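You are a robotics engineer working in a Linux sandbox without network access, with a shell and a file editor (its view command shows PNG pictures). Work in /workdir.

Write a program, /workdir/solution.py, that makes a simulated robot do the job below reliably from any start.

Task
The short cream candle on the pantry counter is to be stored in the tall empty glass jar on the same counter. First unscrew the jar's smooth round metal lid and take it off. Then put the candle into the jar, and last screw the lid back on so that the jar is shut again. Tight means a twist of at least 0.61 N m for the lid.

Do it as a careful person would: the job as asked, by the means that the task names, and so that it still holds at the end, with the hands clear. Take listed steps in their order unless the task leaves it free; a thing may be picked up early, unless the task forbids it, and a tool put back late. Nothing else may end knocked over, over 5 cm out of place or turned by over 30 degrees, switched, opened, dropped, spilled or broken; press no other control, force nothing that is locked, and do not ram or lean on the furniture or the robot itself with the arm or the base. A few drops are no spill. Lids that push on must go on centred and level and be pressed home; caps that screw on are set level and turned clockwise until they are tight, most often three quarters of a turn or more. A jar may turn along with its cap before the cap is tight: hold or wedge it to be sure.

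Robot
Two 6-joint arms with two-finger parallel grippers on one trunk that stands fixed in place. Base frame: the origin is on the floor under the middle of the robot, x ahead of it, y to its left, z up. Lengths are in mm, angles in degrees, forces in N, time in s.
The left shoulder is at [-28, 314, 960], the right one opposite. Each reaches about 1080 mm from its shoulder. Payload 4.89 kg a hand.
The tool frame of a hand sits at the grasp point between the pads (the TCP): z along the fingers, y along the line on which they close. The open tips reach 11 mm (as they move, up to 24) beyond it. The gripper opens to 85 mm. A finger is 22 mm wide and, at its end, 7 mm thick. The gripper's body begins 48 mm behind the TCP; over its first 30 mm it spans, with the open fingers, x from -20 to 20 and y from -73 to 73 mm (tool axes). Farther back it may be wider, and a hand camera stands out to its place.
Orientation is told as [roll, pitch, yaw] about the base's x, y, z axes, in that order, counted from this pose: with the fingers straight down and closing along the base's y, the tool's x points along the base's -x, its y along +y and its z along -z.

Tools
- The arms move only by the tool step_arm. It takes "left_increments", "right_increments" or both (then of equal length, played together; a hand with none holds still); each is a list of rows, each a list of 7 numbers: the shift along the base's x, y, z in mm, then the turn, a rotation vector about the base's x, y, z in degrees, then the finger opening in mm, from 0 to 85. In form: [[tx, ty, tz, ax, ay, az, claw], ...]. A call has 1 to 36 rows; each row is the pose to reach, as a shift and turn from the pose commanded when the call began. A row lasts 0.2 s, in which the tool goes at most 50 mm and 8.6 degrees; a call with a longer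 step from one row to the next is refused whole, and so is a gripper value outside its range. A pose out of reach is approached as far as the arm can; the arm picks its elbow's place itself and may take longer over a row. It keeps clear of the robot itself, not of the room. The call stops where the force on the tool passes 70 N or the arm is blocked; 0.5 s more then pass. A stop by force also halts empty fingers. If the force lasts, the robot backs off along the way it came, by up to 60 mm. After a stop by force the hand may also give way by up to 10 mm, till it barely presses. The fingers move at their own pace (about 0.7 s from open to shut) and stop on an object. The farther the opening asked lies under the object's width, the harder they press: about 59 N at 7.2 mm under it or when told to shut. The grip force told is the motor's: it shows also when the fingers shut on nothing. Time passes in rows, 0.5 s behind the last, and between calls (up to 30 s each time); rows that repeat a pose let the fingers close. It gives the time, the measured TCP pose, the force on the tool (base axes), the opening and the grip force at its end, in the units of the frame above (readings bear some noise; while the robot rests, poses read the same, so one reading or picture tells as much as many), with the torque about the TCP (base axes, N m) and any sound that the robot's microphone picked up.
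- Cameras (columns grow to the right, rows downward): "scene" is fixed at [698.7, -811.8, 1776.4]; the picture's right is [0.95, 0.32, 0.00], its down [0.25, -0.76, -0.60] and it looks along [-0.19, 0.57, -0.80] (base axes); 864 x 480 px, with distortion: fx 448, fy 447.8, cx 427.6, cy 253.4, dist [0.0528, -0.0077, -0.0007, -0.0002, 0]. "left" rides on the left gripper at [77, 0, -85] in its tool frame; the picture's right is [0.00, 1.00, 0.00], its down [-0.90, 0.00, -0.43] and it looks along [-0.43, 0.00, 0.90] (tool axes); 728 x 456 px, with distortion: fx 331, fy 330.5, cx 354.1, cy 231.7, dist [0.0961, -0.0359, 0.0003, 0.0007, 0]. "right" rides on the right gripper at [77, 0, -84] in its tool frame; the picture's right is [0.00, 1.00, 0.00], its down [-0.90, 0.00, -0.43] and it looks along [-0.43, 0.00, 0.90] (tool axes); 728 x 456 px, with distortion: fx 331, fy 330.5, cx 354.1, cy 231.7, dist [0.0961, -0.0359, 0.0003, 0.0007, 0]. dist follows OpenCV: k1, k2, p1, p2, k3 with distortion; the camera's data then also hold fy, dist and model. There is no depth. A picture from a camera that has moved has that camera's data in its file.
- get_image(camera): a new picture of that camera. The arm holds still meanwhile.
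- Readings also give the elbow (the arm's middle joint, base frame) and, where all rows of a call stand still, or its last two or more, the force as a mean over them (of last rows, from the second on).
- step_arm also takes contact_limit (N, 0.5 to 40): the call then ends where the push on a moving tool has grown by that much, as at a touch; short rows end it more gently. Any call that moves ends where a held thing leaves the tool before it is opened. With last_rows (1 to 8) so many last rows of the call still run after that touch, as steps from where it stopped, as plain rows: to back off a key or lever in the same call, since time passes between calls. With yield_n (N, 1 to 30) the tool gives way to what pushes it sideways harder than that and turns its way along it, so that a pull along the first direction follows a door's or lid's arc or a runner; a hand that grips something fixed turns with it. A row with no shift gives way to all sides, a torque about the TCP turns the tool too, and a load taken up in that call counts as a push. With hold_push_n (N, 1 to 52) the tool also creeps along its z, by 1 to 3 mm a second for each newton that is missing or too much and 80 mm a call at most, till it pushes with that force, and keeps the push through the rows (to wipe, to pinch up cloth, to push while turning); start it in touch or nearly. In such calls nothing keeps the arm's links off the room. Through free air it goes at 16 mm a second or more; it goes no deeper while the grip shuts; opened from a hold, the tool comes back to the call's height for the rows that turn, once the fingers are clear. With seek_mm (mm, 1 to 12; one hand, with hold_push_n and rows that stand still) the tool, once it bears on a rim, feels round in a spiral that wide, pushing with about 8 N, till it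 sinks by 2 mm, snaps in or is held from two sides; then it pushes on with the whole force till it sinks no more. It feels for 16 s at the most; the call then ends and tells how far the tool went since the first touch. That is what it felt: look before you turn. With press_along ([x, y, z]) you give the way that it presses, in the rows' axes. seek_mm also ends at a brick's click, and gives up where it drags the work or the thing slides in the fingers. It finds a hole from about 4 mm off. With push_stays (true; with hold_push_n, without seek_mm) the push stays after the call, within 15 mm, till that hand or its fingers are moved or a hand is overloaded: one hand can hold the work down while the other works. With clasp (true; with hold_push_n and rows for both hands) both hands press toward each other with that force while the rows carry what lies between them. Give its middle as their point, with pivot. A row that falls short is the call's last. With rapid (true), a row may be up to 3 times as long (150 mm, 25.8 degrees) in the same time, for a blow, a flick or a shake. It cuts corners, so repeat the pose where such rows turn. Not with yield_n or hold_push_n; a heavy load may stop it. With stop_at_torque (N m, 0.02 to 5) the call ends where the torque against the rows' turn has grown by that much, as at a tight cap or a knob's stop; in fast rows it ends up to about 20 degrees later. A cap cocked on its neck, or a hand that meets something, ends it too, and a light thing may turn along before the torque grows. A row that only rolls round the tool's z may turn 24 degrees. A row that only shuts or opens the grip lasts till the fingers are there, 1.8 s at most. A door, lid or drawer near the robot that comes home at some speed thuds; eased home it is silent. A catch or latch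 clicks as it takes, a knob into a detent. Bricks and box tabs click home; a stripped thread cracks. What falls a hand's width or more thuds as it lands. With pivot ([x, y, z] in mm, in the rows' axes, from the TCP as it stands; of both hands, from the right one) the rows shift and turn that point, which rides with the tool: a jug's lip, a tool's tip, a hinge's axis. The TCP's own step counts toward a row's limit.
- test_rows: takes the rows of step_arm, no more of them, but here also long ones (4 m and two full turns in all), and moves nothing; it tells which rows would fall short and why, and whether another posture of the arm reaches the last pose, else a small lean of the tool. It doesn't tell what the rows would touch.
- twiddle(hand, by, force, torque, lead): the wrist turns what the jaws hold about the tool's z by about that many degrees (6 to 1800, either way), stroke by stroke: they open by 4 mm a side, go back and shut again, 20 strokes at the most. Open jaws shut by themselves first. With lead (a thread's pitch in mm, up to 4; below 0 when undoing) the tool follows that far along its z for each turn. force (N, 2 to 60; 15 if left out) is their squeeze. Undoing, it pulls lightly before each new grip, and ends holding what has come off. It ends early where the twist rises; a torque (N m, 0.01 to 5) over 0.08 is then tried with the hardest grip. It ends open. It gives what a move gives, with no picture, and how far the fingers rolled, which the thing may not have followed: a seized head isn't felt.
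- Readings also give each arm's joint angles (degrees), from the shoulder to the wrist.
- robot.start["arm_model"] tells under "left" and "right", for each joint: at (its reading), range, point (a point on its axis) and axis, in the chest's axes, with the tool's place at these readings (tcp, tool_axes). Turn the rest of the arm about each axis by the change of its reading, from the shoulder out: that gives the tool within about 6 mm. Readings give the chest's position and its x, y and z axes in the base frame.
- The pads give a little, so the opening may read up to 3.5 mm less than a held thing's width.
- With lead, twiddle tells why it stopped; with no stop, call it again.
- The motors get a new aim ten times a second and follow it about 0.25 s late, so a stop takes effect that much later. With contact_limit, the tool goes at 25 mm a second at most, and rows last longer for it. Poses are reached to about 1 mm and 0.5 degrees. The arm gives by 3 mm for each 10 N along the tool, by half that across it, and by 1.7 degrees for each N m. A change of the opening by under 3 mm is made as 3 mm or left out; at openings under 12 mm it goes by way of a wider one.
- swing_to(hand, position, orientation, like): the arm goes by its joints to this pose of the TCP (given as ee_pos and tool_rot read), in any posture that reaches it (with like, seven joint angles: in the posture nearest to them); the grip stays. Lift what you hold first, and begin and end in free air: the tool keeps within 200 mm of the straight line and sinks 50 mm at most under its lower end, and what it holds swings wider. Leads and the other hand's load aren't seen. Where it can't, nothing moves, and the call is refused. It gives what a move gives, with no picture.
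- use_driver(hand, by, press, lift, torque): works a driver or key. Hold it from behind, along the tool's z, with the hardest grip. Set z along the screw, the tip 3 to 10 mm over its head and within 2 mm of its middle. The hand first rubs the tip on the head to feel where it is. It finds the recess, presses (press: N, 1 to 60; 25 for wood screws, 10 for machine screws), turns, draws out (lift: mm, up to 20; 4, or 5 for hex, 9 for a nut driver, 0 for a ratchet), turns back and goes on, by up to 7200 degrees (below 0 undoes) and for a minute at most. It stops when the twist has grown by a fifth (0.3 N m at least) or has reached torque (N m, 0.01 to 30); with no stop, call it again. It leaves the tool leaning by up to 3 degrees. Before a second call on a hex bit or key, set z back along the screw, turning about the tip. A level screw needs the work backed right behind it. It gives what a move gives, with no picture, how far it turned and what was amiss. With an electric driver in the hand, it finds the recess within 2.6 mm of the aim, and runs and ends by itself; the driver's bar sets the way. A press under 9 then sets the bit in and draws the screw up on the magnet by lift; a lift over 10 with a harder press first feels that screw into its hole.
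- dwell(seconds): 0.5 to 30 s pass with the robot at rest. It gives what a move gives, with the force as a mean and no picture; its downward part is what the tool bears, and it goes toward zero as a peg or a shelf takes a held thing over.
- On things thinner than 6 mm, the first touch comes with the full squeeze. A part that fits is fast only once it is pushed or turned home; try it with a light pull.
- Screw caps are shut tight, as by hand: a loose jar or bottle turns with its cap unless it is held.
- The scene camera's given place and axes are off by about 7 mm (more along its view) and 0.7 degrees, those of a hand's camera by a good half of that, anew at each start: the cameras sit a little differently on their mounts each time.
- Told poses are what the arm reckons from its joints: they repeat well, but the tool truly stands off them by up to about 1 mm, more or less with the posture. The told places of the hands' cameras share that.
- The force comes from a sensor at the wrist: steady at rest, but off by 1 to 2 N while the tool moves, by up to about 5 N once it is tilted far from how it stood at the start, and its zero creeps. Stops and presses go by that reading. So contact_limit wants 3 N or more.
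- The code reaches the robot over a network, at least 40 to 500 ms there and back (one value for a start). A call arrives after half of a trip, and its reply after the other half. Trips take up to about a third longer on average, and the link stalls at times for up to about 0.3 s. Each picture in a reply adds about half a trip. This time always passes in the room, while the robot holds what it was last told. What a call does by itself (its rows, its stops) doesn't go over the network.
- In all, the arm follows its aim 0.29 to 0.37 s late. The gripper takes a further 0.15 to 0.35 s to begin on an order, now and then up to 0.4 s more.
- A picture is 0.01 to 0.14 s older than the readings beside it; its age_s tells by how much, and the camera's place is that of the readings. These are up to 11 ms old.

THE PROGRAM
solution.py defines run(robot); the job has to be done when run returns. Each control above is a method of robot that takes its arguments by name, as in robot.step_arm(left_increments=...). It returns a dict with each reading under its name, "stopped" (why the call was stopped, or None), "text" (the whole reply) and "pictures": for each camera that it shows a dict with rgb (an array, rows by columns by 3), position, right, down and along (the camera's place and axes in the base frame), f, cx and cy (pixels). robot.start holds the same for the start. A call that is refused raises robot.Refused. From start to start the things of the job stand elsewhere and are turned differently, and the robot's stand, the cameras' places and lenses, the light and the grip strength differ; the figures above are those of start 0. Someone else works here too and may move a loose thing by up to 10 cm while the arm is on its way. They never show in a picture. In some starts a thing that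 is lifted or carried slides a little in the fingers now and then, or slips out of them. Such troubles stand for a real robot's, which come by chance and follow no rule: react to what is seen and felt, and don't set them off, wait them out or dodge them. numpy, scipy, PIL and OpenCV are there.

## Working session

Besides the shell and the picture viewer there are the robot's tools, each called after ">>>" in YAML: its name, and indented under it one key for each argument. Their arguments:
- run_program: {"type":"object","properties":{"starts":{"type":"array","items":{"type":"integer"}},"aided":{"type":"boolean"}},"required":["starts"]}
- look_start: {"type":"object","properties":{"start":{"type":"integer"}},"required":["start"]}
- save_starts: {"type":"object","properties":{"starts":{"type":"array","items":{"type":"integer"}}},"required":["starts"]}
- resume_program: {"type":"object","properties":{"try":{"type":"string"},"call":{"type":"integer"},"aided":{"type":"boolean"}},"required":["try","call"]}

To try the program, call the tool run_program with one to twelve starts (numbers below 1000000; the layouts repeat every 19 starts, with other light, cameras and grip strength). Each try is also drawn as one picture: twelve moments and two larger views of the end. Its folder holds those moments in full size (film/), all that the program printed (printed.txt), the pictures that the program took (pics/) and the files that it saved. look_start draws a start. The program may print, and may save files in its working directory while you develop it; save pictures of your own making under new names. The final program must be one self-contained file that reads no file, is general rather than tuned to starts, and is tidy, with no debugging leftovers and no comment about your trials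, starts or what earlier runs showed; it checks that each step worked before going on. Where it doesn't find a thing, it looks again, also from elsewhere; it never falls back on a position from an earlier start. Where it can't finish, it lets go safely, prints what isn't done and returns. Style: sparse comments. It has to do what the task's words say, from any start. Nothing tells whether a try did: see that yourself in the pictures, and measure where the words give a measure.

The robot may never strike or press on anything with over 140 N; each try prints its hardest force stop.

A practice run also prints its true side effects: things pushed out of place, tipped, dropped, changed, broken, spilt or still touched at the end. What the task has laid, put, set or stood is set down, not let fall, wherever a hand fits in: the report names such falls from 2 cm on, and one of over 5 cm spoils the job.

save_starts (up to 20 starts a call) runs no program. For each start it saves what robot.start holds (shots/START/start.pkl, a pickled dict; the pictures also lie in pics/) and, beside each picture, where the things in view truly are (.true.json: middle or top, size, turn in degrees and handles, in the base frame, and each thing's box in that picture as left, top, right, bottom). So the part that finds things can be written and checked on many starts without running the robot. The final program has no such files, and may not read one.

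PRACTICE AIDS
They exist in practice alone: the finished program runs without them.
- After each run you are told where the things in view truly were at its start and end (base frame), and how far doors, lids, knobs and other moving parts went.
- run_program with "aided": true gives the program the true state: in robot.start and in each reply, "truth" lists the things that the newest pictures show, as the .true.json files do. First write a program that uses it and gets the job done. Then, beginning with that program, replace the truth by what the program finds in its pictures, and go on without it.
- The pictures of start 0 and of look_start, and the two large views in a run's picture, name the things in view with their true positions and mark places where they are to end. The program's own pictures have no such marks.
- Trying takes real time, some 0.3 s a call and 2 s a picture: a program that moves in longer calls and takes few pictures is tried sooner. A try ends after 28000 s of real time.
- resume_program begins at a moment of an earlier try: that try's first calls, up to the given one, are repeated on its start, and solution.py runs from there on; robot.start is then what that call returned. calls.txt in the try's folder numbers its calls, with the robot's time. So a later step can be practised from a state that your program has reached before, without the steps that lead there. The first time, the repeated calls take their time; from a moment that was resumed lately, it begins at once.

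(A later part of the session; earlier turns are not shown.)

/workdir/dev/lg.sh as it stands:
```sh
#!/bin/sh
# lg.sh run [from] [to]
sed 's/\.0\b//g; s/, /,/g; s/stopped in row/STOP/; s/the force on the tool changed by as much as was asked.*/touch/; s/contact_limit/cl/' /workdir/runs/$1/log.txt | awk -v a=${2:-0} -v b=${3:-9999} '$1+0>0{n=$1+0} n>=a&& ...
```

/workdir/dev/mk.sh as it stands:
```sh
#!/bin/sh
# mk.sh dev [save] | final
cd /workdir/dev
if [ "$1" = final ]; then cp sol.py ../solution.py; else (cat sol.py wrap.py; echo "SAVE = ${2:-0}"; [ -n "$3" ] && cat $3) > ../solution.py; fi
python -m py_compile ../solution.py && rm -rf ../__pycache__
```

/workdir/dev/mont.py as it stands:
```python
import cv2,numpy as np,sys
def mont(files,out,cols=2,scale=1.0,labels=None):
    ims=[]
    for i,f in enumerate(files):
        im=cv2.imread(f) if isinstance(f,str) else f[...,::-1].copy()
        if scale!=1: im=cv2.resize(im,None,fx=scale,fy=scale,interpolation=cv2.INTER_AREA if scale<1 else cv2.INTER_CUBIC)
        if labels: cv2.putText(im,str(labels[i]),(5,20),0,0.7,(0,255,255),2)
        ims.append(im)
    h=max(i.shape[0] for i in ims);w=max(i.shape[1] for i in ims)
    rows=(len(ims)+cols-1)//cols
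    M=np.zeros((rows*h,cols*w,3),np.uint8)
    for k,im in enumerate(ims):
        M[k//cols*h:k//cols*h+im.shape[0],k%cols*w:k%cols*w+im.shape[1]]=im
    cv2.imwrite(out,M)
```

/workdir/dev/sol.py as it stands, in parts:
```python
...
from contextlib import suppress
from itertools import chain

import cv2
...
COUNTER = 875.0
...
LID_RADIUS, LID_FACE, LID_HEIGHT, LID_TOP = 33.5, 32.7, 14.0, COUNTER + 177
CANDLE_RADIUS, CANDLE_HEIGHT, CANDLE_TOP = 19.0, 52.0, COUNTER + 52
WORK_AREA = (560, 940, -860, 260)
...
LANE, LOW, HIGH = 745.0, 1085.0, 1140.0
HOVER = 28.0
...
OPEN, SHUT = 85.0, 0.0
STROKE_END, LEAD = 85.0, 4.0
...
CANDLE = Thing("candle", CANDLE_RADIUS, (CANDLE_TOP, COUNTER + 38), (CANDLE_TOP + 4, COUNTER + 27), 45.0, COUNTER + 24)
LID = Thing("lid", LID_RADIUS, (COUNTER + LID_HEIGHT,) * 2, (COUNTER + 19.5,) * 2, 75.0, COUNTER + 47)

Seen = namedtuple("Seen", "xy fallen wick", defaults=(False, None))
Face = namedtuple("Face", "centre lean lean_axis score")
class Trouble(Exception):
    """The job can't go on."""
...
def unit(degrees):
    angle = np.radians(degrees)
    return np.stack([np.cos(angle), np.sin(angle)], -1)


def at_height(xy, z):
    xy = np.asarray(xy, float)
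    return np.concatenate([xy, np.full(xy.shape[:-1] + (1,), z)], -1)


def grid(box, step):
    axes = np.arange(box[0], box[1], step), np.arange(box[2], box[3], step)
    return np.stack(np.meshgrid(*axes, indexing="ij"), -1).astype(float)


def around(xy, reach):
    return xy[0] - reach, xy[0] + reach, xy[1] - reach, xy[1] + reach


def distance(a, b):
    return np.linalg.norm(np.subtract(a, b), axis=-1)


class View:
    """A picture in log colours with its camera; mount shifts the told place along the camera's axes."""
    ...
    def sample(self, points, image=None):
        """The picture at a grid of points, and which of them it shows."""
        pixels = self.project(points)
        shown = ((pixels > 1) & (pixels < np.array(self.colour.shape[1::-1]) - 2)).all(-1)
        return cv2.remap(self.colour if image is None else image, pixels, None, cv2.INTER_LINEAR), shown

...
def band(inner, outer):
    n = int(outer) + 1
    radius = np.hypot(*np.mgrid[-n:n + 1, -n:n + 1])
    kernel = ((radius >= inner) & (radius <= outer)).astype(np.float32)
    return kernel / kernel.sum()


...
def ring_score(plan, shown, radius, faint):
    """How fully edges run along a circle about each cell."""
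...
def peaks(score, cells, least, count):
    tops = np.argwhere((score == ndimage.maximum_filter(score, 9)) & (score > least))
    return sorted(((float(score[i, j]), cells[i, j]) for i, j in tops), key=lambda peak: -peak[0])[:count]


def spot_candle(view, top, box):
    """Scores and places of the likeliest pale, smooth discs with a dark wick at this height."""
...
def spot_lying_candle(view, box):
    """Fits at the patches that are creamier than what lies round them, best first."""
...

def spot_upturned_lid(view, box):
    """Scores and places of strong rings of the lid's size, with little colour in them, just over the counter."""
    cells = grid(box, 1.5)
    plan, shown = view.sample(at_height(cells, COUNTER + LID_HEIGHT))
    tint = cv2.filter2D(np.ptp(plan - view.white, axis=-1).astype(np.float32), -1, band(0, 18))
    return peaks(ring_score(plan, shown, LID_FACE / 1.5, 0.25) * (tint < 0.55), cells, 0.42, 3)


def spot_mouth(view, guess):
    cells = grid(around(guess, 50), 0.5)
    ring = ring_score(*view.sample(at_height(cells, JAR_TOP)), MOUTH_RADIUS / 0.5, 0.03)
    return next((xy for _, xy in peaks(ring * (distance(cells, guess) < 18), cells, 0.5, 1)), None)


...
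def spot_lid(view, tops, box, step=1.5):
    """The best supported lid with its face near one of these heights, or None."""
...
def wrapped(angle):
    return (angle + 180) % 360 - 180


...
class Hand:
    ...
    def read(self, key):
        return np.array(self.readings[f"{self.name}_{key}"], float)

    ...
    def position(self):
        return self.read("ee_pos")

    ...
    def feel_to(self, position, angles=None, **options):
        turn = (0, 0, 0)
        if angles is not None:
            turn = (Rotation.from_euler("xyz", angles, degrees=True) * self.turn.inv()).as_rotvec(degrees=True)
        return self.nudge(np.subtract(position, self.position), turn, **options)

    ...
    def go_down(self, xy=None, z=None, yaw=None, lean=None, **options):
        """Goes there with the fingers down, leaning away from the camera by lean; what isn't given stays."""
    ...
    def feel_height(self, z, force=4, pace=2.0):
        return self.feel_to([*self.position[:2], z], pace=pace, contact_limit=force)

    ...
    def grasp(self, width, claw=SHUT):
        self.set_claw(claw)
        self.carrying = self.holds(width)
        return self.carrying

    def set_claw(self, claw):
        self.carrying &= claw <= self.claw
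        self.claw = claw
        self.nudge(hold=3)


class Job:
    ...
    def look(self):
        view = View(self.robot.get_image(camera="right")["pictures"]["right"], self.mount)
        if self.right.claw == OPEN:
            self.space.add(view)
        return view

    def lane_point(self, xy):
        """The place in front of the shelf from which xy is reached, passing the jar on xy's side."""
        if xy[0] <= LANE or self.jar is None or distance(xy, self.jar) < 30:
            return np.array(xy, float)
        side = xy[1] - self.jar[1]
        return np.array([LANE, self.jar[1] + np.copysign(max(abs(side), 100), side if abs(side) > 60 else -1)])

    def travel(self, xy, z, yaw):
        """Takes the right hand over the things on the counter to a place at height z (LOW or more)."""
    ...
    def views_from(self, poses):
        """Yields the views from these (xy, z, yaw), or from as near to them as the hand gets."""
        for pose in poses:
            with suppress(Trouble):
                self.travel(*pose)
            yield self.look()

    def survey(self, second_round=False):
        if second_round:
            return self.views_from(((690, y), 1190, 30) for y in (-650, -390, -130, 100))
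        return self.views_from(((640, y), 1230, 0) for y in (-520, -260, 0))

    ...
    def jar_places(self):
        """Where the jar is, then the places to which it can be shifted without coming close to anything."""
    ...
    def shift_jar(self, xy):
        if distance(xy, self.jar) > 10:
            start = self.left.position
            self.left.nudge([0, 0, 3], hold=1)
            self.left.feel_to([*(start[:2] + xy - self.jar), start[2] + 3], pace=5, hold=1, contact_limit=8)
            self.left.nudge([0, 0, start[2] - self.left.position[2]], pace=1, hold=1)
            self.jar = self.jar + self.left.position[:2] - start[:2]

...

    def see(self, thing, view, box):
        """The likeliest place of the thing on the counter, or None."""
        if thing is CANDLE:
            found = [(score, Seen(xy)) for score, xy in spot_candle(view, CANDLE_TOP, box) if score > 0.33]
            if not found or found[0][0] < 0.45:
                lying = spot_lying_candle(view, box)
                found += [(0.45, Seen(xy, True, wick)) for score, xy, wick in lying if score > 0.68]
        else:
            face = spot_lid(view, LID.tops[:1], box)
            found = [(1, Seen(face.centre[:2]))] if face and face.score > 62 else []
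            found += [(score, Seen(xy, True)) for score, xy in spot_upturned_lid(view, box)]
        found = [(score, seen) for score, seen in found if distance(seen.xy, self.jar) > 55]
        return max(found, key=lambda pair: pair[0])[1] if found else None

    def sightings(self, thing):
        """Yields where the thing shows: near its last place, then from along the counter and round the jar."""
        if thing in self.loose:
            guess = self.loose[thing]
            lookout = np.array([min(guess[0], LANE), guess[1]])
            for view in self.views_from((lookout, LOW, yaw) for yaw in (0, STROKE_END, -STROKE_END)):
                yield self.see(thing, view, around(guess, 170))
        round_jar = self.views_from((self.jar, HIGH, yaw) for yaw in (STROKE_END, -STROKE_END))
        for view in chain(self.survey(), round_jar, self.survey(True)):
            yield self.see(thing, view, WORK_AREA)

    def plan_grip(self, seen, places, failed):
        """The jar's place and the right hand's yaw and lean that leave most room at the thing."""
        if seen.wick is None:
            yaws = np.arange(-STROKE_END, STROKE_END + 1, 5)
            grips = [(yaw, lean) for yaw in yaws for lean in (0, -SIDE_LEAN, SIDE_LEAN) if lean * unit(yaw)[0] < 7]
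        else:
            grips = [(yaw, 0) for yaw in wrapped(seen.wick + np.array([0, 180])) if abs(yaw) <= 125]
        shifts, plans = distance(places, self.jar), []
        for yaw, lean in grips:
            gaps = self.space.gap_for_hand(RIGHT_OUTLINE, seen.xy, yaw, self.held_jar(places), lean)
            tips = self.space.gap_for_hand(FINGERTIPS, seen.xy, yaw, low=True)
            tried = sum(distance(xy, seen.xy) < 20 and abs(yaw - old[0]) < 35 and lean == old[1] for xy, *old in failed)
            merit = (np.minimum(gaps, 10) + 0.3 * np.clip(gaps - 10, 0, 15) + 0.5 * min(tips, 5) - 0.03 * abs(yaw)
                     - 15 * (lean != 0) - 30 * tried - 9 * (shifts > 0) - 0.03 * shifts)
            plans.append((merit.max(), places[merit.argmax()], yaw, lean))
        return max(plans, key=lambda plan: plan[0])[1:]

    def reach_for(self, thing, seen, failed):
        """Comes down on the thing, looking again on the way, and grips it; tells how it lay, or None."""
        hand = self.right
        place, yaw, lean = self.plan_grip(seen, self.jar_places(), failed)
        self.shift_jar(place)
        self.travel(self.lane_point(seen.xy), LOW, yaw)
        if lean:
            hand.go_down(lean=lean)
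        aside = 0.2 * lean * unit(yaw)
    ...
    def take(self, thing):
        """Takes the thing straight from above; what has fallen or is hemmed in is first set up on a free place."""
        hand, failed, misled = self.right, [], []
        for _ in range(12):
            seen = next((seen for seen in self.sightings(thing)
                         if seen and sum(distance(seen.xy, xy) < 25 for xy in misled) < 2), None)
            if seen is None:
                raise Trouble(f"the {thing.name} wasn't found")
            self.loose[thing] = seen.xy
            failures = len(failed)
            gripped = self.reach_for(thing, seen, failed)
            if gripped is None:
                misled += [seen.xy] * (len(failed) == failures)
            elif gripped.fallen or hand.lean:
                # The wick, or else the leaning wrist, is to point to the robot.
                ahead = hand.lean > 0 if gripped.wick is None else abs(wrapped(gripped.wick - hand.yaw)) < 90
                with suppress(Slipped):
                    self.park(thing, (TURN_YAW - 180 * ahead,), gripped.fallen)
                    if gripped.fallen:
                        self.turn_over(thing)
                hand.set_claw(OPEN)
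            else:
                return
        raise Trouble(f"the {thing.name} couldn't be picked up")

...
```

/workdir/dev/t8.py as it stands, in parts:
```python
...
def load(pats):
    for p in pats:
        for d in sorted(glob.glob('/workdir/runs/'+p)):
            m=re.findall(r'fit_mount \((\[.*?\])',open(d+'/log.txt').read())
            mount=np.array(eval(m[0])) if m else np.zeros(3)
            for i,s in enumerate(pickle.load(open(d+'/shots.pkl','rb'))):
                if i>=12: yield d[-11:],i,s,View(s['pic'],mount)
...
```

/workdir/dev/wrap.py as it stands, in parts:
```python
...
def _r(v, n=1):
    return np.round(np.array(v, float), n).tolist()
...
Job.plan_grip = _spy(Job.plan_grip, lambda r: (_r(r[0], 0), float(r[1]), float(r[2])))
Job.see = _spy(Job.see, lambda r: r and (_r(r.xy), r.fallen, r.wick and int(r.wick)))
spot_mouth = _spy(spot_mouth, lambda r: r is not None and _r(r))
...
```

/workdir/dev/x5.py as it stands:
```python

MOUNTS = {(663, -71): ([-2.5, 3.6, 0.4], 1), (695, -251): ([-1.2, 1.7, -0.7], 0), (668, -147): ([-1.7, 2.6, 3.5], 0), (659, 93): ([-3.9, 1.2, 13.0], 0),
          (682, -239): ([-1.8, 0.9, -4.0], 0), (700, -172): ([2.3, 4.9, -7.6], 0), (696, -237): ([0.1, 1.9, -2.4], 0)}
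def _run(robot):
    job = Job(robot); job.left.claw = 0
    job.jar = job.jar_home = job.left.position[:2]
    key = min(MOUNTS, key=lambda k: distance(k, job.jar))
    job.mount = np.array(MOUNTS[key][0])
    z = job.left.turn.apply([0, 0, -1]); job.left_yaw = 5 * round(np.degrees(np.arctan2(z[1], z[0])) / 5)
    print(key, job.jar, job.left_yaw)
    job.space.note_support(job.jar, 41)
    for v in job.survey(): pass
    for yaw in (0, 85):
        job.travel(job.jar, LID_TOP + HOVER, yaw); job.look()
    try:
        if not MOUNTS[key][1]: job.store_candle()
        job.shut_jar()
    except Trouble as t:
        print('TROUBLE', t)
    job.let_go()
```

View /workdir/dev/m.jpg

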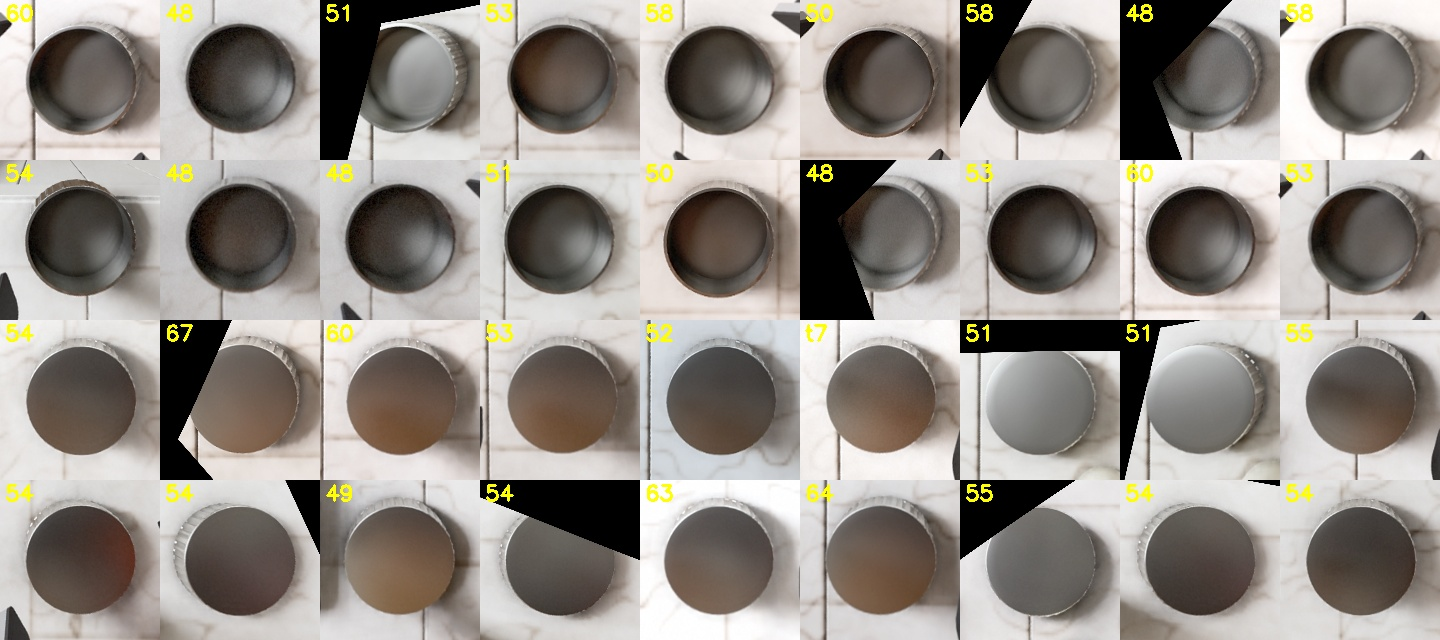

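```bash
cd /workdir/dev && cat > t14.py <<'EOF'
import pickle,sys
from sol import *
L=pickle.load(open('/workdir/dev/lids.pkl','rb'))
def cands(view, box, faint):
    cells = grid(box, 1.5)
    plan, shown = view.sample(at_height(cells, COUNTER + LID_HEIGHT))
    rel=(plan - view.white).astype(np.float32)
    tint = cv2.filter2D(np.ptp(rel, axis=-1), -1, band(0, 18))
    grey=rel.mean(-1)
    inner=cv2.filter2D(grey,-1,band(0,19)); outer=cv2.filter2D(grey*shown,-1,band(27,33))/(cv2.filter2D(shown*1.0,-1,band(27,33))+1e-6)
    r=ring_score(plan, shown, LID_FACE / 1.5, faint)
    P=peaks(r, cells, 0.25, 5)
    def at(a,xy): i,j=np.rint((xy-cells[0,0])/1.5).astype(int); return a[i,j]
    return [(s,xy,at(tint,xy),at(outer-inner,xy)) for s,xy in P]
def rough(view,xy):
    cells=grid((-30,31,-30,31),1)
    plan,shown=view.sample(at_height(cells+xy,889))
    g=plan.mean(-1)
    m=(np.linalg.norm(cells,axis=-1)<29)&shown
    lap=ndimage.gaussian_laplace(g,1.5)
    m=ndimage.binary_erosion(m,iterations=3)
    return np.sqrt((lap[m]**2).mean())*1000 if m.any() else -1
for faint in (0.05,0.1):
    R=[]
    for o in L:
        v=View(o['pic'],o['mount'])
        C=cands(v,around(o['c'],170),faint)
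        good=[c for c in C if distance(c[1],o['c'])<8][:1]
        bad=[c for c in C if distance(c[1],o['c'])>=8 and c[2]<.6 and c[3]>0.15][:1]
        R.append([o['tilt']>90,o['d'],good[0][0] if good else 0,distance(good[0][1],o['c']) if good else 99,good[0][2] if good else np.nan,good[0][3] if good else np.nan,bad[0][0] if bad else 0,rough(v,good[0][1]) if good else np.nan])
    R=np.array(R); np.set_printoptions(precision=2,suppress=True,linewidth=150)
    for down in (0,1):
        for lo,hi in((0,160),(160,330),(330,900)):
            X=R[(R[:,0]==down)&(R[:,1]>lo)&(R[:,1]<=hi)]
            q=lambda k,p:np.nanpercentile(X[:,k],p)
            print(faint,'down',down,lo,len(X),'score',q(2,[0,5,50]),'err',q(3,[50,95]),'tint',q(4,[100]),'dark',q(5,[0,5]),'bad',q(6,[95,100]),'rough',q(7,[0,5,50,95,100]))
EOF
python t14.py
```

```text
0.05 down 0 0 30 score [0.7  0.72 0.93] err [1.12 4.41] tint [0.65] dark [0.38 0.66] bad [0.53 0.58] rough [1.92 1.94 3.04 4.76 5.03]
0.05 down 0 160 100 score [0.   0.6  0.81] err [1.41 4.76] tint [0.49] dark [0.23 0.41] bad [0.59 0.62] rough [ 1.96  2.37  3.35  7.55 18.68]
0.05 down 0 330 60 score [0.41 0.58 0.75] err [2.24 4.14] tint [0.59] dark [-0.53 -0.17] bad [0.55 0.59] rough [ 2.52  2.72  3.63  6.85 33.1 ]
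0.05 down 1 0 21 score [0.77 0.8  0.93] err [1.12 2.55] tint [0.31] dark [1.22 1.23] bad [0.74 0.74] rough [14.75 14.79 16.75 18.54 18.78]
0.05 down 1 160 54 score [0.   0.48 0.82] err [2.15 7.45] tint [0.27] dark [0.24 0.72] bad [0.83 0.85] rough [ 8.37  9.45 14.26 24.42 36.36]
0.05 down 1 330 41 score [0.   0.73 0.85] err [2.24 5.1 ] tint [0.32] dark [0.53 0.63] bad [0.8  0.81] rough [ 7.26  7.31 13.96 20.86 24.13]
0.1 down 0 0 30 score [0.58 0.66 0.87] err [1.12 3.81] tint [0.65] dark [0.38 0.66] bad [0.47 0.48] rough [1.92 1.94 3.04 4.76 5.03]
0.1 down 0 160 100 score [0.41 0.49 0.74] err [1.41 2.72] tint [0.49] dark [0.23 0.41] bad [0.55 0.57] rough [ 1.96  2.37  3.23  8.25 18.68]
0.1 down 0 330 60 score [0.39 0.46 0.68] err [2.06 4.12] tint [0.59] dark [-0.53 -0.17] bad [0.52 0.54] rough [ 2.52  2.72  3.59  6.85 33.1 ]
0.1 down 1 0 21 score [0.74 0.76 0.88] err [1.12 2.55] tint [0.31] dark [1.22 1.23] bad [0.62 0.62] rough [14.75 14.79 16.68 18.47 18.78]
0.1 down 1 160 54 score [0.   0.43 0.77] err [2.06 7.45] tint [0.27] dark [0.27 0.71] bad [0.75 0.76] rough [ 8.3   9.5  14.32 24.41 36.36]
0.1 down 1 330 41 score [0.   0.68 0.8 ] err [2.06 5.52] tint [0.32] dark [0.53 0.63] bad [0.71 0.74] rough [ 7.26  7.31 13.25 16.95 17.55]
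```

```bash
cd /workdir/dev && cat > t15.py <<'EOF'
import pickle,sys,glob,re
from sol import *
from mont import mont
src=open('t14.py').read().split('for faint in')[0]; exec(src)
from collections import Counter
bad=[];miss=[]
for o in L:
    v=View(o['pic'],o['mount'])
    C=cands(v,WORK_AREA,0.1)
    good=[c for c in C if distance(c[1],o['c'])<15][:1]
    for c in C:
        if distance(c[1],o['c'])>=15 and c[0]>0.36: bad.append((c[0],c[1],c[2],c[3],rough(v,c[1]),o,good[0][0] if good else 0))
    if not good or good[0][0]<0.5: miss.append((good[0][0] if good else 0,o))
bad.sort(key=lambda b:-b[0])
print(len(bad),len(miss))
def crop(o,xy):
    v=View(o['pic'],o['mount']); p,_=v.sample(at_height(grid(around(xy,60),0.75),889))
    return (255*(np.clip(np.exp(p)-20,0,255)/255.)**0.6).astype(np.uint8)
sel=bad[:9]+bad[9::max(1,len(bad)//18)][:18]
ims=[crop(b[5],b[1]) for b in sel]+[crop(m[1],m[1]['c']) for m in miss[:18]]
lab=['%.0f %.0f %.0f %.0f'%(100*b[0],10*b[2],10*b[3],b[4]) for b in sel]+['m%.0f'%(100*m[0]) for m in miss[:18]]
mont(ims,'m.jpg',9,1.0,lab)
pickle.dump([b[:5] for b in bad],open('bad.pkl','wb'))
EOF
python t15.py
```

```text
576 14
```

View /workdir/dev/m.jpg

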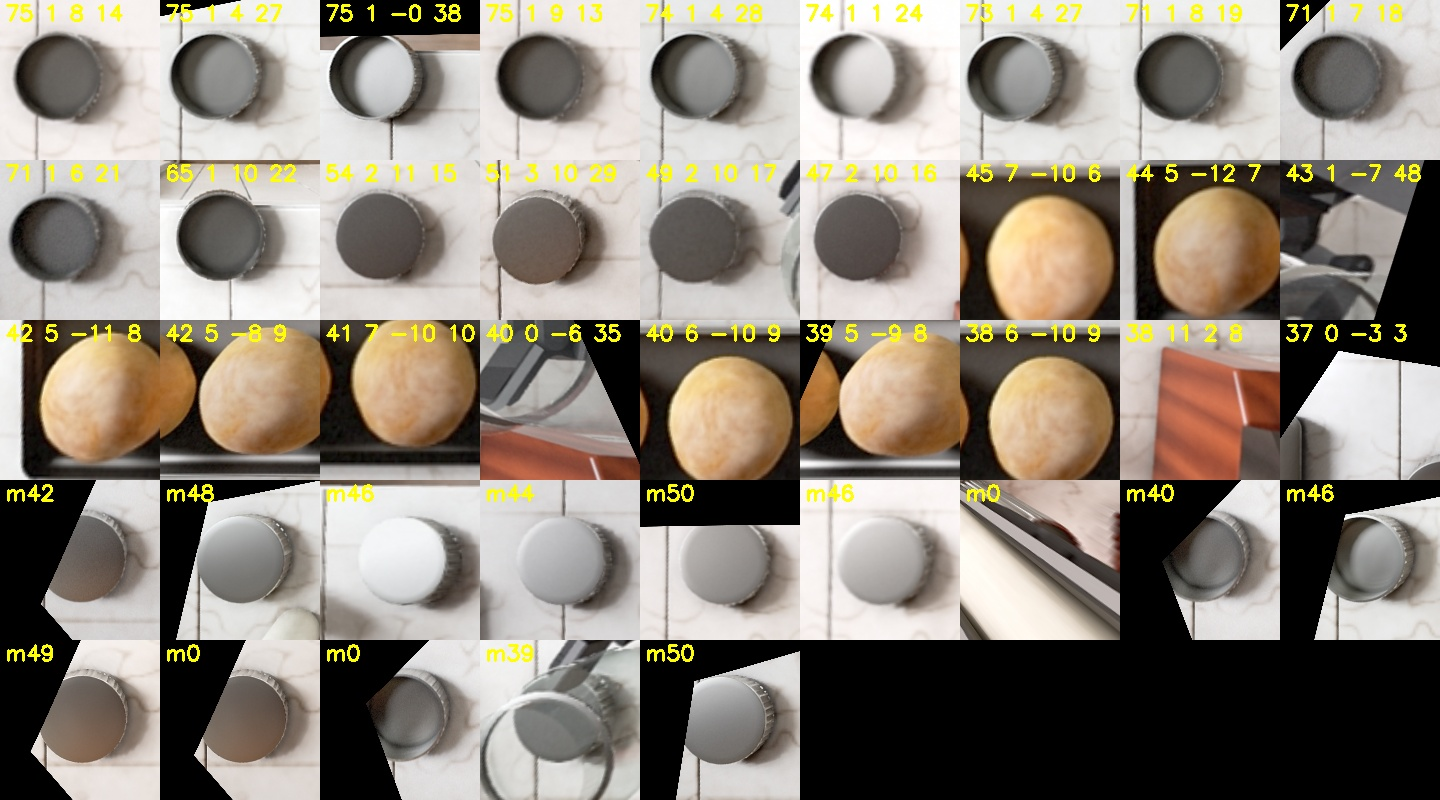

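```bash
cd /workdir/dev && ls -t | head -8 && wc -l sol.py
```

```text
bad.pkl
m.jpg
t15.py
t14.py
lids.pkl
t12.py
t13.py
x5.py
945 sol.py
```

```bash
cd /workdir/dev && cp sol.py sol_v3.py && python - <<'EOF'
s=open('sol.py').read()
a=s.index('def spot_upturned_lid'); b=s.index('def spot_mouth')
s=s[:a]+'''def spot_loose_lid(view, box):
    """Scores and places of rings of the lid's size just over the counter, other than bright, coloured ones."""
    cells = grid(box, 1)
    plan, shown = view.sample(at_height(cells, COUNTER + LID_HEIGHT))
    inside = cv2.filter2D((plan - view.white).astype(np.float32), -1, band(0, 25))
    coloured = (inside.max(-1) > -0.6) & (np.ptp(inside, axis=-1) > 0.38)
    return peaks(ring_score(plan, shown, LID_FACE, 0.07) * ~coloured, cells, 0.44, 3)


def is_upturned(view, xy):
    """Whether the lid there shows its inner wall instead of its smooth face."""
    cells = grid(around(xy, 30), 1)
    plan, shown = view.sample(at_height(cells, COUNTER + LID_HEIGHT))
    face = ndimage.binary_erosion(shown & (distance(cells, xy) < 29), iterations=3)
    return bool(face.any() and ndimage.gaussian_laplace(plan.mean(-1), 1.5)[face].std() > 0.009)


'''+s[b:]
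old=s[s.index('            face = spot_lid(view, LID.tops[:1], box)'):s.index('        found = [(score, seen) for score, seen in found if distance')]
s=s.replace(old,'            found = [(score, Seen(xy, is_upturned(view, xy))) for score, xy in spot_loose_lid(view, box)]\n')
old=s[s.index('    def reach_for('):s.index('            elif gripped.fallen or hand.lean:')]
new='''    def reach_for(self, thing, seen, yaw, lean):
        """Comes down on the thing, looking again on the way, and grips it; tells how it lay, or None."""
        hand = self.right
        self.travel(self.lane_point(seen.xy), LOW, yaw)
        if lean:
            hand.go_down(lean=lean)
        aside = 0.2 * lean * unit(yaw)
        for z in (LOW, *[thing.tops[seen.fallen] + HOVER] * 3):
            touched = hand.feel_to([*(seen.xy + aside), z], pace=5, hold=1, contact_limit=8)
            found = self.see(thing, self.look(), around(seen.xy, 160))
            if found is None:
                return None
            self.loose[thing] = found.xy
            if touched or distance(found.xy, seen.xy) > 15 or (found.wick is None) != (seen.wick is None):
                return None
            if found.wick is not None and abs(wrapped(2 * (found.wick - yaw))) > 30:
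                return None
            seen = found
            if z < LOW and distance(seen.xy + aside, hand.position[:2]) < 4:
                hand.go_down(seen.xy + aside)
                if hand.feel_height(thing.grips[seen.fallen] + 0.15 * abs(lean), force=5, pace=3):
                    return None
                if hand.grasp(2 * thing.radius):
                    return seen
                hand.set_claw(OPEN)
                return None
        return None

    def take(self, thing):
        """Takes the thing straight from above; what has fallen or is hemmed in is first set up on a free place."""
        hand, failed = self.right, []
        for _ in range(14):
            seen = next((seen for seen in self.sightings(thing)
                         if seen and sum(distance(seen.xy, xy) < 25 for xy, *_ in failed) < 5), None)
            if seen is None:
                raise Trouble(f"the {thing.name} wasn't found")
            self.loose[thing] = seen.xy
            place, yaw, lean = self.plan_grip(seen, self.jar_places(), failed)
            self.shift_jar(place)
            gripped = self.reach_for(thing, seen, yaw, lean)
            if gripped is None:
                failed.append((seen.xy, yaw, lean))
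'''
s=s.replace(old,new)
open('sol.py','w').write(s)
EOF
cat > t16.py <<'EOF'
import pickle,sys,time
from sol import *
L=pickle.load(open('/workdir/dev/lids.pkl','rb'))
R=[];t=time.time()
for o in L:
    v=View(o['pic'],o['mount'])
    C=spot_loose_lid(v,WORK_AREA)
    e=distance(C[0][1],o['c']) if C else -1
    f=C and is_upturned(v,C[0][1])
    fp=max([s for s,xy in C if distance(xy,o['c'])>30],default=0)
    R.append([o['tilt']>90,o['d'],C[0][0] if C else 0,e,bool(f),fp])
    if o['d']<160 and (e>2.5 or e<0 or bool(f)!=(o['tilt']>90)): print(o['run'],o['i'],o['tag'],np.round(R[-1],2))
R=np.array(R);np.set_printoptions(precision=2,suppress=True,linewidth=150);print((time.time()-t)/len(L))
for down in (0,1):
    for lo,hi in((0,160),(160,330),(330,900)):
        X=R[(R[:,0]==down)&(R[:,1]>lo)&(R[:,1]<=hi)]; Y=X[X[:,3]>=0]
        print(down,lo,len(X),'none',len(X)-len(Y),'score',np.percentile(Y[:,2],[0,5,50]),'err',np.percentile(Y[:,3],[50,90,100]),'>15:',(Y[:,3]>15).sum(),'wrongflag',(Y[:,4]!=down).sum(),'fp',(X[:,5]>0).sum(),X[:,5].max())
EOF
python t16.py
```

```text
018_start51 18 take>line_up [  0.   143.33   0.6    3.61   0.     0.  ]
018_start55 15 take>line_up [  0.   149.7    0.66   5.     0.     0.  ]
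0.20659703366896687
0 0 30 none 0 score [0.6  0.68 0.89] err [1.  1.5 5. ] >15: 0 wrongflag 0 fp 2 0.4451040029525757
0 160 100 none 0 score [0.48 0.54 0.78] err [ 1.41  2.24 16.28] >15: 1 wrongflag 5 fp 2 0.552407443523407
0 330 60 none 0 score [0.49 0.54 0.73] err [  2.24   3.16 522.8 ] >15: 1 wrongflag 1 fp 14 0.5354475975036621
1 0 21 none 0 score [0.8  0.8  0.92] err [1.   2.   2.24] >15: 0 wrongflag 0 fp 1 0.470988929271698
1 160 54 none 1 score [0.48 0.65 0.78] err [ 2.   7.1 25. ] >15: 5 wrongflag 6 fp 3 0.5163906812667847
1 330 41 none 0 score [0.7  0.71 0.83] err [2.24 4.12 9.22] >15: 0 wrongflag 5 fp 8 0.723179817199707
```

```bash
cd /workdir/dev && python - <<'EOF'
s=open('sol.py').read()
s=s.replace('Seen = namedtuple("Seen", "xy fallen wick", defaults=(False, None))','Seen = namedtuple("Seen", "score xy fallen wick", defaults=(False, None))')
s=s.replace('* ~coloured, cells, 0.44, 3)','* ~coloured, cells, 0.47, 3)')
old=s[s.index('    def see(self'):s.index('    def plan_grip')]
new='''    def see(self, thing, view, box):
        """The likeliest place of the thing on the counter, or None."""
        if thing is CANDLE:
            found = [Seen(score, xy) for score, xy in spot_candle(view, CANDLE_TOP, box) if score > 0.33]
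            if not found or found[0].score < 0.45:
                found += [Seen(score / 2, xy, True, wick) for score, xy, wick in spot_lying_candle(view, box)
                          if score > 0.68]
        else:
            found = [Seen(score, xy, is_upturned(view, xy)) for score, xy in spot_loose_lid(view, box)]
        found = [seen for seen in found if distance(seen.xy, self.jar) > 55]
        return max(found, key=lambda seen: seen.score, default=None)

    def sightings(self, thing):
        """Yields where the thing shows: near its last place, then from along the counter and round the jar."""
        if thing in self.loose:
            guess = self.loose[thing]
            lookout = np.array([min(guess[0], LANE), guess[1]])
            views = self.views_from((lookout, LOW, yaw) for yaw in (0, STROKE_END, -STROKE_END))
            yield from filter(None, (self.see(thing, view, around(guess, 170)) for view in views))
        round_jar = self.views_from((self.jar, HIGH, yaw) for yaw in (STROKE_END, -STROKE_END))
        for views in (self.survey(), round_jar, self.survey(True)):
            found = filter(None, (self.see(thing, view, WORK_AREA) for view in views))
            yield from sorted(found, key=lambda seen: -seen.score)

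'''
s=s.replace(old,new)
s=s.replace("if seen and sum(distance(seen.xy, xy) < 25 for xy, *_ in failed) < 5), None)","if sum(distance(seen.xy, xy) < 25 for xy, *_ in failed) < 5), None)")
s=s.replace("from itertools import chain\n","")
open('sol.py','w').write(s)
w=open('wrap.py').read()
w=w.replace("r and (_r(r.xy), r.fallen","r and (round(float(r.score),2), _r(r.xy), r.fallen")
open('wrap.py','w').write(w)
EOF
grep -n "chain" sol.py; ./mk.sh dev 1 x5.py
```

```text
(no output)
```

>>> resume_program:
  try: "019_start45"
  call: 66
  aided: true

```text
start 45: the program ran to its end; ended at 464 s after 160 calls; force stops 0; side effects: none; picture: runs/027_start45/film.png
truly, at the start (base frame, mm): empty jar middle [695.0, -251.0, 962.0], turned -154.0 degrees; candle middle [810.0, -265.0, 901.0], turned -175.0 degrees; lid middle [695.0, -251.0, 1045.0], turned -154.0 degrees
truly, at the end (base frame, mm): empty jar middle [695.0, -251.0, 962.0], turned -151.0 degrees; candle middle [694.0, -251.0, 905.0], turned -170.0 degrees; lid middle [695.0, -251.0, 1046.0], turned 82.0 degrees; baking cupboard latch middle [595.0, -18.0, 733.0], turned to -0.0 degrees (shut 0.0, open 90.0); microwave start button middle [777.0, 76.0, 949.0], slid to -0.0 (shut 0.0, open 3.0); slotted wooden block middle [837.0, -90.0, 975.0], turned -94.0 degrees; microwave timer dial middle [769.0, 94.0, 1012.0], turned to 0.0 degrees (shut 0.0, open 180.0); microwave stop button middle [777.0, 113.0, 949.0], slid to -0.0 (shut 0.0, open 3.0); bread roll middle [760.0, -545.0, 902.0]; roll pan middle [760.0, -600.0, 885.0], turned -90.0 degrees; bread roll middle [760.0, -655.0, 902.0]
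truly, parts that move: microwave timer dial turns from 0 (shut) to 180 (open) degrees: 0 at the start, 0 to 0 on the way, 0 at the end; baking cupboard latch turns from 0 (shut) to 90 (open) degrees: -0 at the start, -0 to -0 on the way, -0 at the end; microwave start button slides from 0 (shut) to 3 (open) mm: -0 at the start, -0 to -0 on the way, -0 at the end; microwave stop button slides from 0 (shut) to 3 (open) mm: -0 at the start, -0 to -0 on the way, -0 at the end; microwave door turns from 0 (shut) to 95 (open) degrees: 0 at the start, 0 to 0 on the way, 0 at the end
(695, -251) [ 694.8 -251.4] -35
The lid was turned by 263 degrees to a twist of 0.96 N m.
```

>>> resume_program:
  try: "021_start53"
  call: 154
  aided: true

```text
start 53: the program ran to its end; ended at 760 s after 193 calls; force stops 0; side effects: none; picture: runs/028_start53/film.png
truly, at the start (base frame, mm): empty jar middle [682.0, -240.0, 962.0], turned 152.0 degrees; candle middle [650.0, -487.0, 901.0], turned -40.0 degrees; lid middle [682.0, -240.0, 1045.0], turned 152.0 degrees
truly, at the end (base frame, mm): empty jar middle [682.0, -240.0, 962.0], turned 154.0 degrees; candle middle [681.0, -242.0, 905.0], turned -18.0 degrees; lid middle [682.0, -240.0, 1046.0], turned -157.0 degrees; baking cupboard latch middle [595.0, -18.0, 733.0], turned to -0.0 degrees (shut 0.0, open 90.0); microwave start button middle [777.0, 76.0, 949.0], slid to -0.0 (shut 0.0, open 3.0); microwave timer dial middle [769.0, 94.0, 1012.0], turned to 0.0 degrees (shut 0.0, open 180.0); slotted wooden block middle [837.0, -90.0, 975.0], turned -94.0 degrees; microwave stop button middle [777.0, 113.0, 949.0], slid to -0.0 (shut 0.0, open 3.0); bread roll middle [760.0, -545.0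, 902.0]; roll pan middle [760.0, -600.0, 885.0], turned -90.0 degrees; bread roll middle [760.0, -655.0, 902.0]
truly, parts that move: microwave door turns from 0 (shut) to 95 (open) degrees: 0 at the start, 0 to 0 on the way, 0 at the end; microwave timer dial turns from 0 (shut) to 180 (open) degrees: 0 at the start, 0 to 0 on the way, 0 at the end; microwave stop button slides from 0 (shut) to 3 (open) mm: -0 at the start, -0 to -0 on the way, -0 at the end; microwave start button slides from 0 (shut) to 3 (open) mm: -0 at the start, -0 to -0 on the way, -0 at the end; baking cupboard latch turns from 0 (shut) to 90 (open) degrees: -0 at the start, -0 to -0 on the way, -0 at the end
(682, -239) [ 681.8 -239.6] -35
The lid was turned by 262 degrees to a twist of 0.92 N m.
```

>>> resume_program:
  try: "021_start60"
  call: 164
  aided: true

```text
start 60: the program ran to its end; ended at 537 s after 123 calls; force stops 0; side effects: none; picture: runs/029_start60/film.png
truly, at the start (base frame, mm): empty jar middle [695.0, -237.0, 962.0], turned -21.0 degrees; candle middle [629.0, -412.0, 901.0], turned -107.0 degrees
truly, at the end (base frame, mm): empty jar middle [695.0, -236.0, 962.0], turned -20.0 degrees; candle middle [671.0, -409.0, 894.0], turned 135.0 degrees; baking cupboard latch middle [595.0, -18.0, 733.0], turned to -0.0 degrees (shut 0.0, open 90.0); microwave start button middle [776.0, 76.0, 949.0], slid to -0.0 (shut 0.0, open 3.0); microwave timer dial middle [769.0, 94.0, 1012.0], turned to 0.0 degrees (shut 0.0, open 180.0); slotted wooden block middle [837.0, -90.0, 975.0], turned -94.0 degrees; microwave stop button middle [776.0, 113.0, 949.0], slid to -0.0 (shut 0.0, open 3.0); lid middle [751.0, -362.0, 882.0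], turned -140.0 degrees; bread roll middle [760.0, -545.0, 902.0]; roll pan middle [760.0, -600.0, 885.0], turned -90.0 degrees; bread roll middle [760.0, -655.0, 902.0]
truly, parts that move: microwave door turns from 0 (shut) to 95 (open) degrees: 0 at the start, 0 to 0 on the way, 0 at the end; microwave timer dial turns from 0 (shut) to 180 (open) degrees: 0 at the start, 0 to 0 on the way, 0 at the end; microwave stop button slides from 0 (shut) to 3 (open) mm: -0 at the start, -0 to -0 on the way, -0 at the end; microwave start button slides from 0 (shut) to 3 (open) mm: -0 at the start, -0 to -0 on the way, -0 at the end; baking cupboard latch turns from 0 (shut) to 90 (open) degrees: -0 at the start, -0 to -0 on the way, -0 at the end; dehydrator door turns from 0 (shut) to 110 (open) degrees: 0 at the start, 0 to 0 on the way, 0 at the end
(696, -237) [ 695.4 -236.6] -35
TROUBLE the candle wasn't found
```

>>> resume_program:
  try: "021_start51"
  call: 148
  aided: true

```text
start 51: the program ran to its end; ended at 651 s after 179 calls; force stops 0; side effects: none; picture: runs/030_start51/film.png
truly, at the start (base frame, mm): empty jar middle [658.0, 93.0, 962.0], turned -62.0 degrees; candle middle [727.0, -245.0, 901.0], turned -81.0 degrees; lid middle [658.0, 93.0, 1045.0], turned -62.0 degrees
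truly, at the end (base frame, mm): empty jar middle [659.0, 93.0, 962.0], turned -61.0 degrees; candle middle [659.0, 94.0, 905.0], turned -88.0 degrees; lid middle [659.0, 93.0, 1046.0], turned 28.0 degrees; microwave stop button middle [776.0, 113.0, 949.0], slid to -0.0 (shut 0.0, open 3.0); microwave timer dial middle [769.0, 94.0, 1012.0], turned to 0.0 degrees (shut 0.0, open 180.0); microwave door middle [788.0, 305.0, 987.0], turned to 0.0 degrees (shut 0.0, open 95.0); microwave start button middle [776.0, 76.0, 949.0], slid to -0.0 (shut 0.0, open 3.0); baking cupboard latch middle [595.0, -18.0, 733.0], turned to -0.0 degrees (shut 0.0, open 90.0); bread roll middle [760.0, -545.0, 902.0]; roll pan middle [760.0, -600.0, 885.0], turned -90.0 degrees; bread roll middle [760.0, -655.0, 902.0]; toaster browning dial middle [747.0, 564.0, 913.0], turned to 100.0 degrees (shut 0.0, open 250.0)
truly, parts that move: microwave door turns from 0 (shut) to 95 (open) degrees: 0 at the start, 0 to 0 on the way, 0 at the end; microwave timer dial turns from 0 (shut) to 180 (open) degrees: 0 at the start, 0 to 0 on the way, 0 at the end; microwave stop button slides from 0 (shut) to 3 (open) mm: -0 at the start, -0 to -0 on the way, -0 at the end; microwave start button slides from 0 (shut) to 3 (open) mm: -0 at the start, -0 to -0 on the way, -0 at the end; baking cupboard latch turns from 0 (shut) to 90 (open) degrees: -0 at the start, -0 to -0 on the way, -0 at the end; toaster browning dial turns from 0 (shut) to 250 (open) degrees: 100 at the start, 100 to 100 on the way, 100 at the end
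(659, 93) [658.5  93. ] -35
The lid was turned by 265 degrees to a twist of 1.03 N m.
```

```bash
cd /workdir/dev; ./lg.sh 029_start60 14 140 150 | sed 's/ F \[[^]]*\]//; s/Mz [-0-9.]* //' | grep -v "spot_candle" | grep -v "take>sightings  t" | head -70; for r in 027_start45 028_start53 030_start51; do echo $r; grep -h "plan_grip\|parking_place\| see " ../runs/$r/log.txt | cut -c1-100 | tr '\n' ';' | sed 's/  */ /g; s/\.0\b//g; s/ = //g; s/, /,/g'; echo; done
```

```text
14 PIC 4  j[695,-237,962]/-20/0 l[751,-362,882]/-140/180 c[671,-409,894]/135/90
18 PIC 5 take>sightings j[695,-237,962]/-20/0 l[751,-362,882]/-140/180 c[671,-409,894]/135/90
     = see (0.51,[670,-412],True,228)
21 PIC 6 take>sightings j[695,-237,962]/-20/0 l[751,-362,882]/-140/180 c[671,-409,894]/135/90
     = see (0.43,[670,-413],True,224)
24 PIC 7 take>sightings j[695,-237,962]/-20/0 l[751,-362,882]/-140/180 c[671,-409,894]/135/90
     = see None
     = plan_grip ([695,-237],48,0)
25 R take>reach_for  t359 [670,-412,1139.9] [0.3,0.1,48.2] w 85.2 0  
26 R take>reach_for  t361 [670.4,-412.2,1084.7] [-0.1,-0.2,47.6] w 85.2 0.1  
27 R take>reach_for {'cl': 8} t362 [669.4,-412.2,1084.8] [-0.1,-0.3,47.7] w 85.2 0  
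28 PIC 8 take>reach_for j[695,-237,962]/-20/0 l[751,-362,882]/-140/180 c[671,-409,894]/135/90
     = see (0.48,[672,-410],True,228)
29 R take>reach_for {'cl': 8} t369 [672.2,-410.5,941.5] [-0.1,-0.2,47.7] w 85.2 0  
30 PIC 9 take>reach_for j[695,-237,962]/-20/0 l[751,-362,882]/-140/180 c[671,-409,894]/135/90
     = see (0.49,[591,-339],False,None)
35 PIC 10 take>sightings j[695,-237,962]/-20/0 l[751,-362,882]/-140/180 c[671,-409,894]/135/90
     = see None
37 PIC 11 take>sightings j[695,-237,962]/-20/0 l[751,-362,882]/-140/180 c[671,-409,894]/135/90
     = see (0.45,[671,-412],True,224)
     = plan_grip ([695,-237],44,0)
38 R take>reach_for  t382 [591,-338.7,1139.4] [0.2,0.2,84.9] w 85.2 0.1  
39 R take>reach_for  t384 [671,-412.5,1140.5] [-0.1,-0.4,43.8] w 85.2 0  
40 R take>reach_for  t385 [671.5,-411.5,1084.5] [-0.1,0.4,44.3] w 85.2 0  
41 R take>reach_for {'cl': 8} t386 [670.9,-412,1085.7] [-0.1,0.3,44.3] w 85.2 0.1  
42 PIC 12 take>reach_for j[695,-237,962]/-20/0 l[751,-362,882]/-140/180 c[671,-409,894]/135/90
     = see (0.46,[670,-413],True,224)
43 R take>reach_for {'cl': 8} t394 [670.2,-413,940.5] [-0.1,0.4,44.3] w 85.2 0  
44 PIC 13 take>reach_for j[695,-237,962]/-20/0 l[751,-362,882]/-140/180 c[671,-409,894]/135/90
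     = see (0.53,[591,-339],False,None)
49 PIC 14 take>sightings j[695,-237,962]/-20/0 l[751,-362,882]/-140/180 c[671,-409,894]/135/90
     = see (0.4,[671,-412],True,224)
     = plan_grip ([695,-237],44,0)
50 R take>reach_for  t403 [590.4,-338.5,1139.4] [0,-0.2,-0.2] w 85.2 0  
51 R take>reach_for  t405 [671.6,-412.5,1140.3] [-0.1,-0.3,44.4] w 85.2 0.1  
52 R take>reach_for  t406 [670.9,-411.4,1085.1] [0.1,0.1,43.8] w 85.2 0  
53 R take>reach_for {'cl': 8} t407 [671.1,-412.7,1085.1] [0.1,0.1,43.8] w 85.2 0  
54 PIC 15 take>reach_for j[695,-237,962]/-20/0 l[751,-362,882]/-140/180 c[671,-409,894]/135/90
     = see (0.47,[670,-412],True,228)
55 R take>reach_for {'cl': 8} t414 [669.6,-411.6,940.9] [0.1,0.1,43.8] w 85.2 0  
56 PIC 16 take>reach_for j[695,-237,962]/-20/0 l[751,-362,882]/-140/180 c[671,-409,894]/135/90
     = see (0.54,[590,-338],False,None)
61 PIC 17 take>sightings j[695,-237,962]/-20/0 l[751,-362,882]/-140/180 c[671,-409,894]/135/90
     = see None
63 PIC 18 take>sightings j[695,-237,962]/-20/0 l[751,-362,882]/-140/180 c[671,-409,894]/135/90
     = see (0.44,[671,-412],True,224)
     = plan_grip ([695,-237],44,0)
64 R take>reach_for  t427 [590.4,-337.6,1139.8] [-0.3,0.2,85.1] w 85.2 0  
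65 R take>reach_for  t429 [670.4,-412.4,1139.8] [0.2,-0.1,44.1] w 85.2 0.1  
66 R take>reach_for  t431 [671.4,-411.4,1085.3] [0.1,-0.1,44.1] w 85.2 0  
67 R take>reach_for {'cl': 8} t432 [670.6,-412.3,1085.3] [0.1,-0.1,44.1] w 85.2 0.1  
68 PIC 19 take>reach_for j[695,-237,962]/-20/0 l[751,-362,882]/-140/180 c[671,-409,894]/135/90
     = see (0.39,[671,-412],True,224)
69 R take>reach_for {'cl': 8} t439 [671.1,-412.3,940.4] [0.2,-0.1,44.1] w 85.2 0.1  
70 PIC 20 take>reach_for j[695,-237,962]/-20/0 l[751,-362,882]/-140/180 c[671,-409,894]/135/90
     = see (0.55,[591,-339],False,None)
75 PIC 21 take>sightings j[695,-237,962]/-20/0 l[751,-362,882]/-140/180 c[671,-409,894]/135/90
     = see (0.38,[671,-411],True,224)
     = plan_grip ([695,-237],44,0)
76 R take>reach_for  t448 [591.1,-338.9,1140.2] [-0.1,0,-0.1] w 85.2 0  
77 R take>reach_for  t450 [670.9,-411.4,1140.1] [0.4,-0.2,44.1] w 85.2 0.1  
78 R take>reach_for  t452 [671,-410.5,1085] [-0.1,0.1,44] w 85.2 0.1  
79 R take>reach_for {'cl': 8} t453 [671.2,-411.5,1084.8] [-0.1,0.1,44] w 85.2 0.1  
80 PIC 22 take>reach_for j[695,-237,962]/-20/0 l[751,-362,882]/-140/180 c[671,-409,894]/135/90
     = see (0.45,[670,-412],True,228)
81 R take>reach_for {'cl': 8} t460 [670.2,-411.9,941.1] [0,0.1,44.1] w 85.2 0  
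82 PIC 23 take>reach_for j[695,-237,962]/-20/0 l[751,-362,882]/-140/180 c[671,-409,894]/135/90
     = see (0.54,[591,-338],False,None)
87 PIC 24 take>sightings j[695,-237,962]/-20/0 l[751,-362,882]/-140/180 c[671,-409,894]/135/90
     = see None
027_start45
see (0.54,[763,-245],False,None);see (0.67,[764,-243],False,None);see None;plan_grip ([695,-131],15,0);see (0.69,[764,-242],False,None);see (0.62,[765,-241],False,None);see (0.92,[733,-374],False,None);see (0.75,[732,-374],False,None);see (0.66,[733,-375],False,None);plan_grip ([695,-131],-85,0);see (0.63,[732,-370],False,None);see (0.48,[733,-372],False,None);parking_place ([784,-251],45);see None;see (0.81,[783.8,-253.3],False,None);plan_grip ([695,-131],15,0);see (0.82,[784.8,-253.3],False,None);see (0.84,[784.8,-252.3],False,None);
028_start53
see (0.54,[676,-418],True,224);see (0.5,[677,-417],True,224);see None;plan_grip ([682,-240],44,0);see (0.49,[676,-421],True,228);see (0.51,[676,-421],True,228);parking_place ([681,-350],45);see (0.68,[680.8,-347.6],False,None);plan_grip ([682,-200],0,0);see (0.69,[680.8,-347.6],False,None);see (0.5,[681.8,-348.6],False,None);see (0.91,[753,-369],True,None);see (0.75,[753,-370],True,None);see (0.65,[753,-367],True,None);plan_grip ([682,-197],-50,0);see (0.74,[758,-353],True,None);see (0.81,[754,-371],True,None);plan_grip ([682,-197],-85,0);see (0.76,[761,-353],True,None);see (0.8,[754,-371],True,None);plan_grip ([682,-197],35,0);see (0.9,[753,-371],True,None);see (0.91,[754,-371],True,None);parking_place ([691,-326],45);see None;see (0.81,[673.8,-338.5],False,None);plan_grip ([682,-197],-10,0);see (0.85,[673.8,-338.5],False,None);see (0.93,[673.8,-339.5],False,None);
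030_start51
see (0.54,[691,-215],True,224);see (0.51,[690,-217],True,224);see (0.45,[689,-215],True,224);plan_grip ([658,93],44,0);see (0.48,[689,-219],True,224);see (0.45,[691,-217],True,224);parking_place ([678,-247],45);see (0.65,[677.5,-247],False,None);plan_grip ([658,93],0,0);see (0.65,[677.5,-247],False,None);see (0.7,[679.5,-247],False,None);see (0.93,[690,-369],True,None);see (0.72,[688,-371],True,None);see (0.79,[687,-367],True,None);plan_grip ([658,93],-85,0);see (0.76,[694,-352],True,None);see (0.77,[689,-371],True,None);plan_grip ([658,93],40,0);see (0.9,[690,-370],True,None);see (0.95,[690,-370],True,None);parking_place ([688,-237],45);see None;see (0.84,[667.5,-249],False,None);plan_grip ([658,93],0,0);see (0.88,[668.5,-250],False,None);see (0.93,[667.5,-250],False,None);
```

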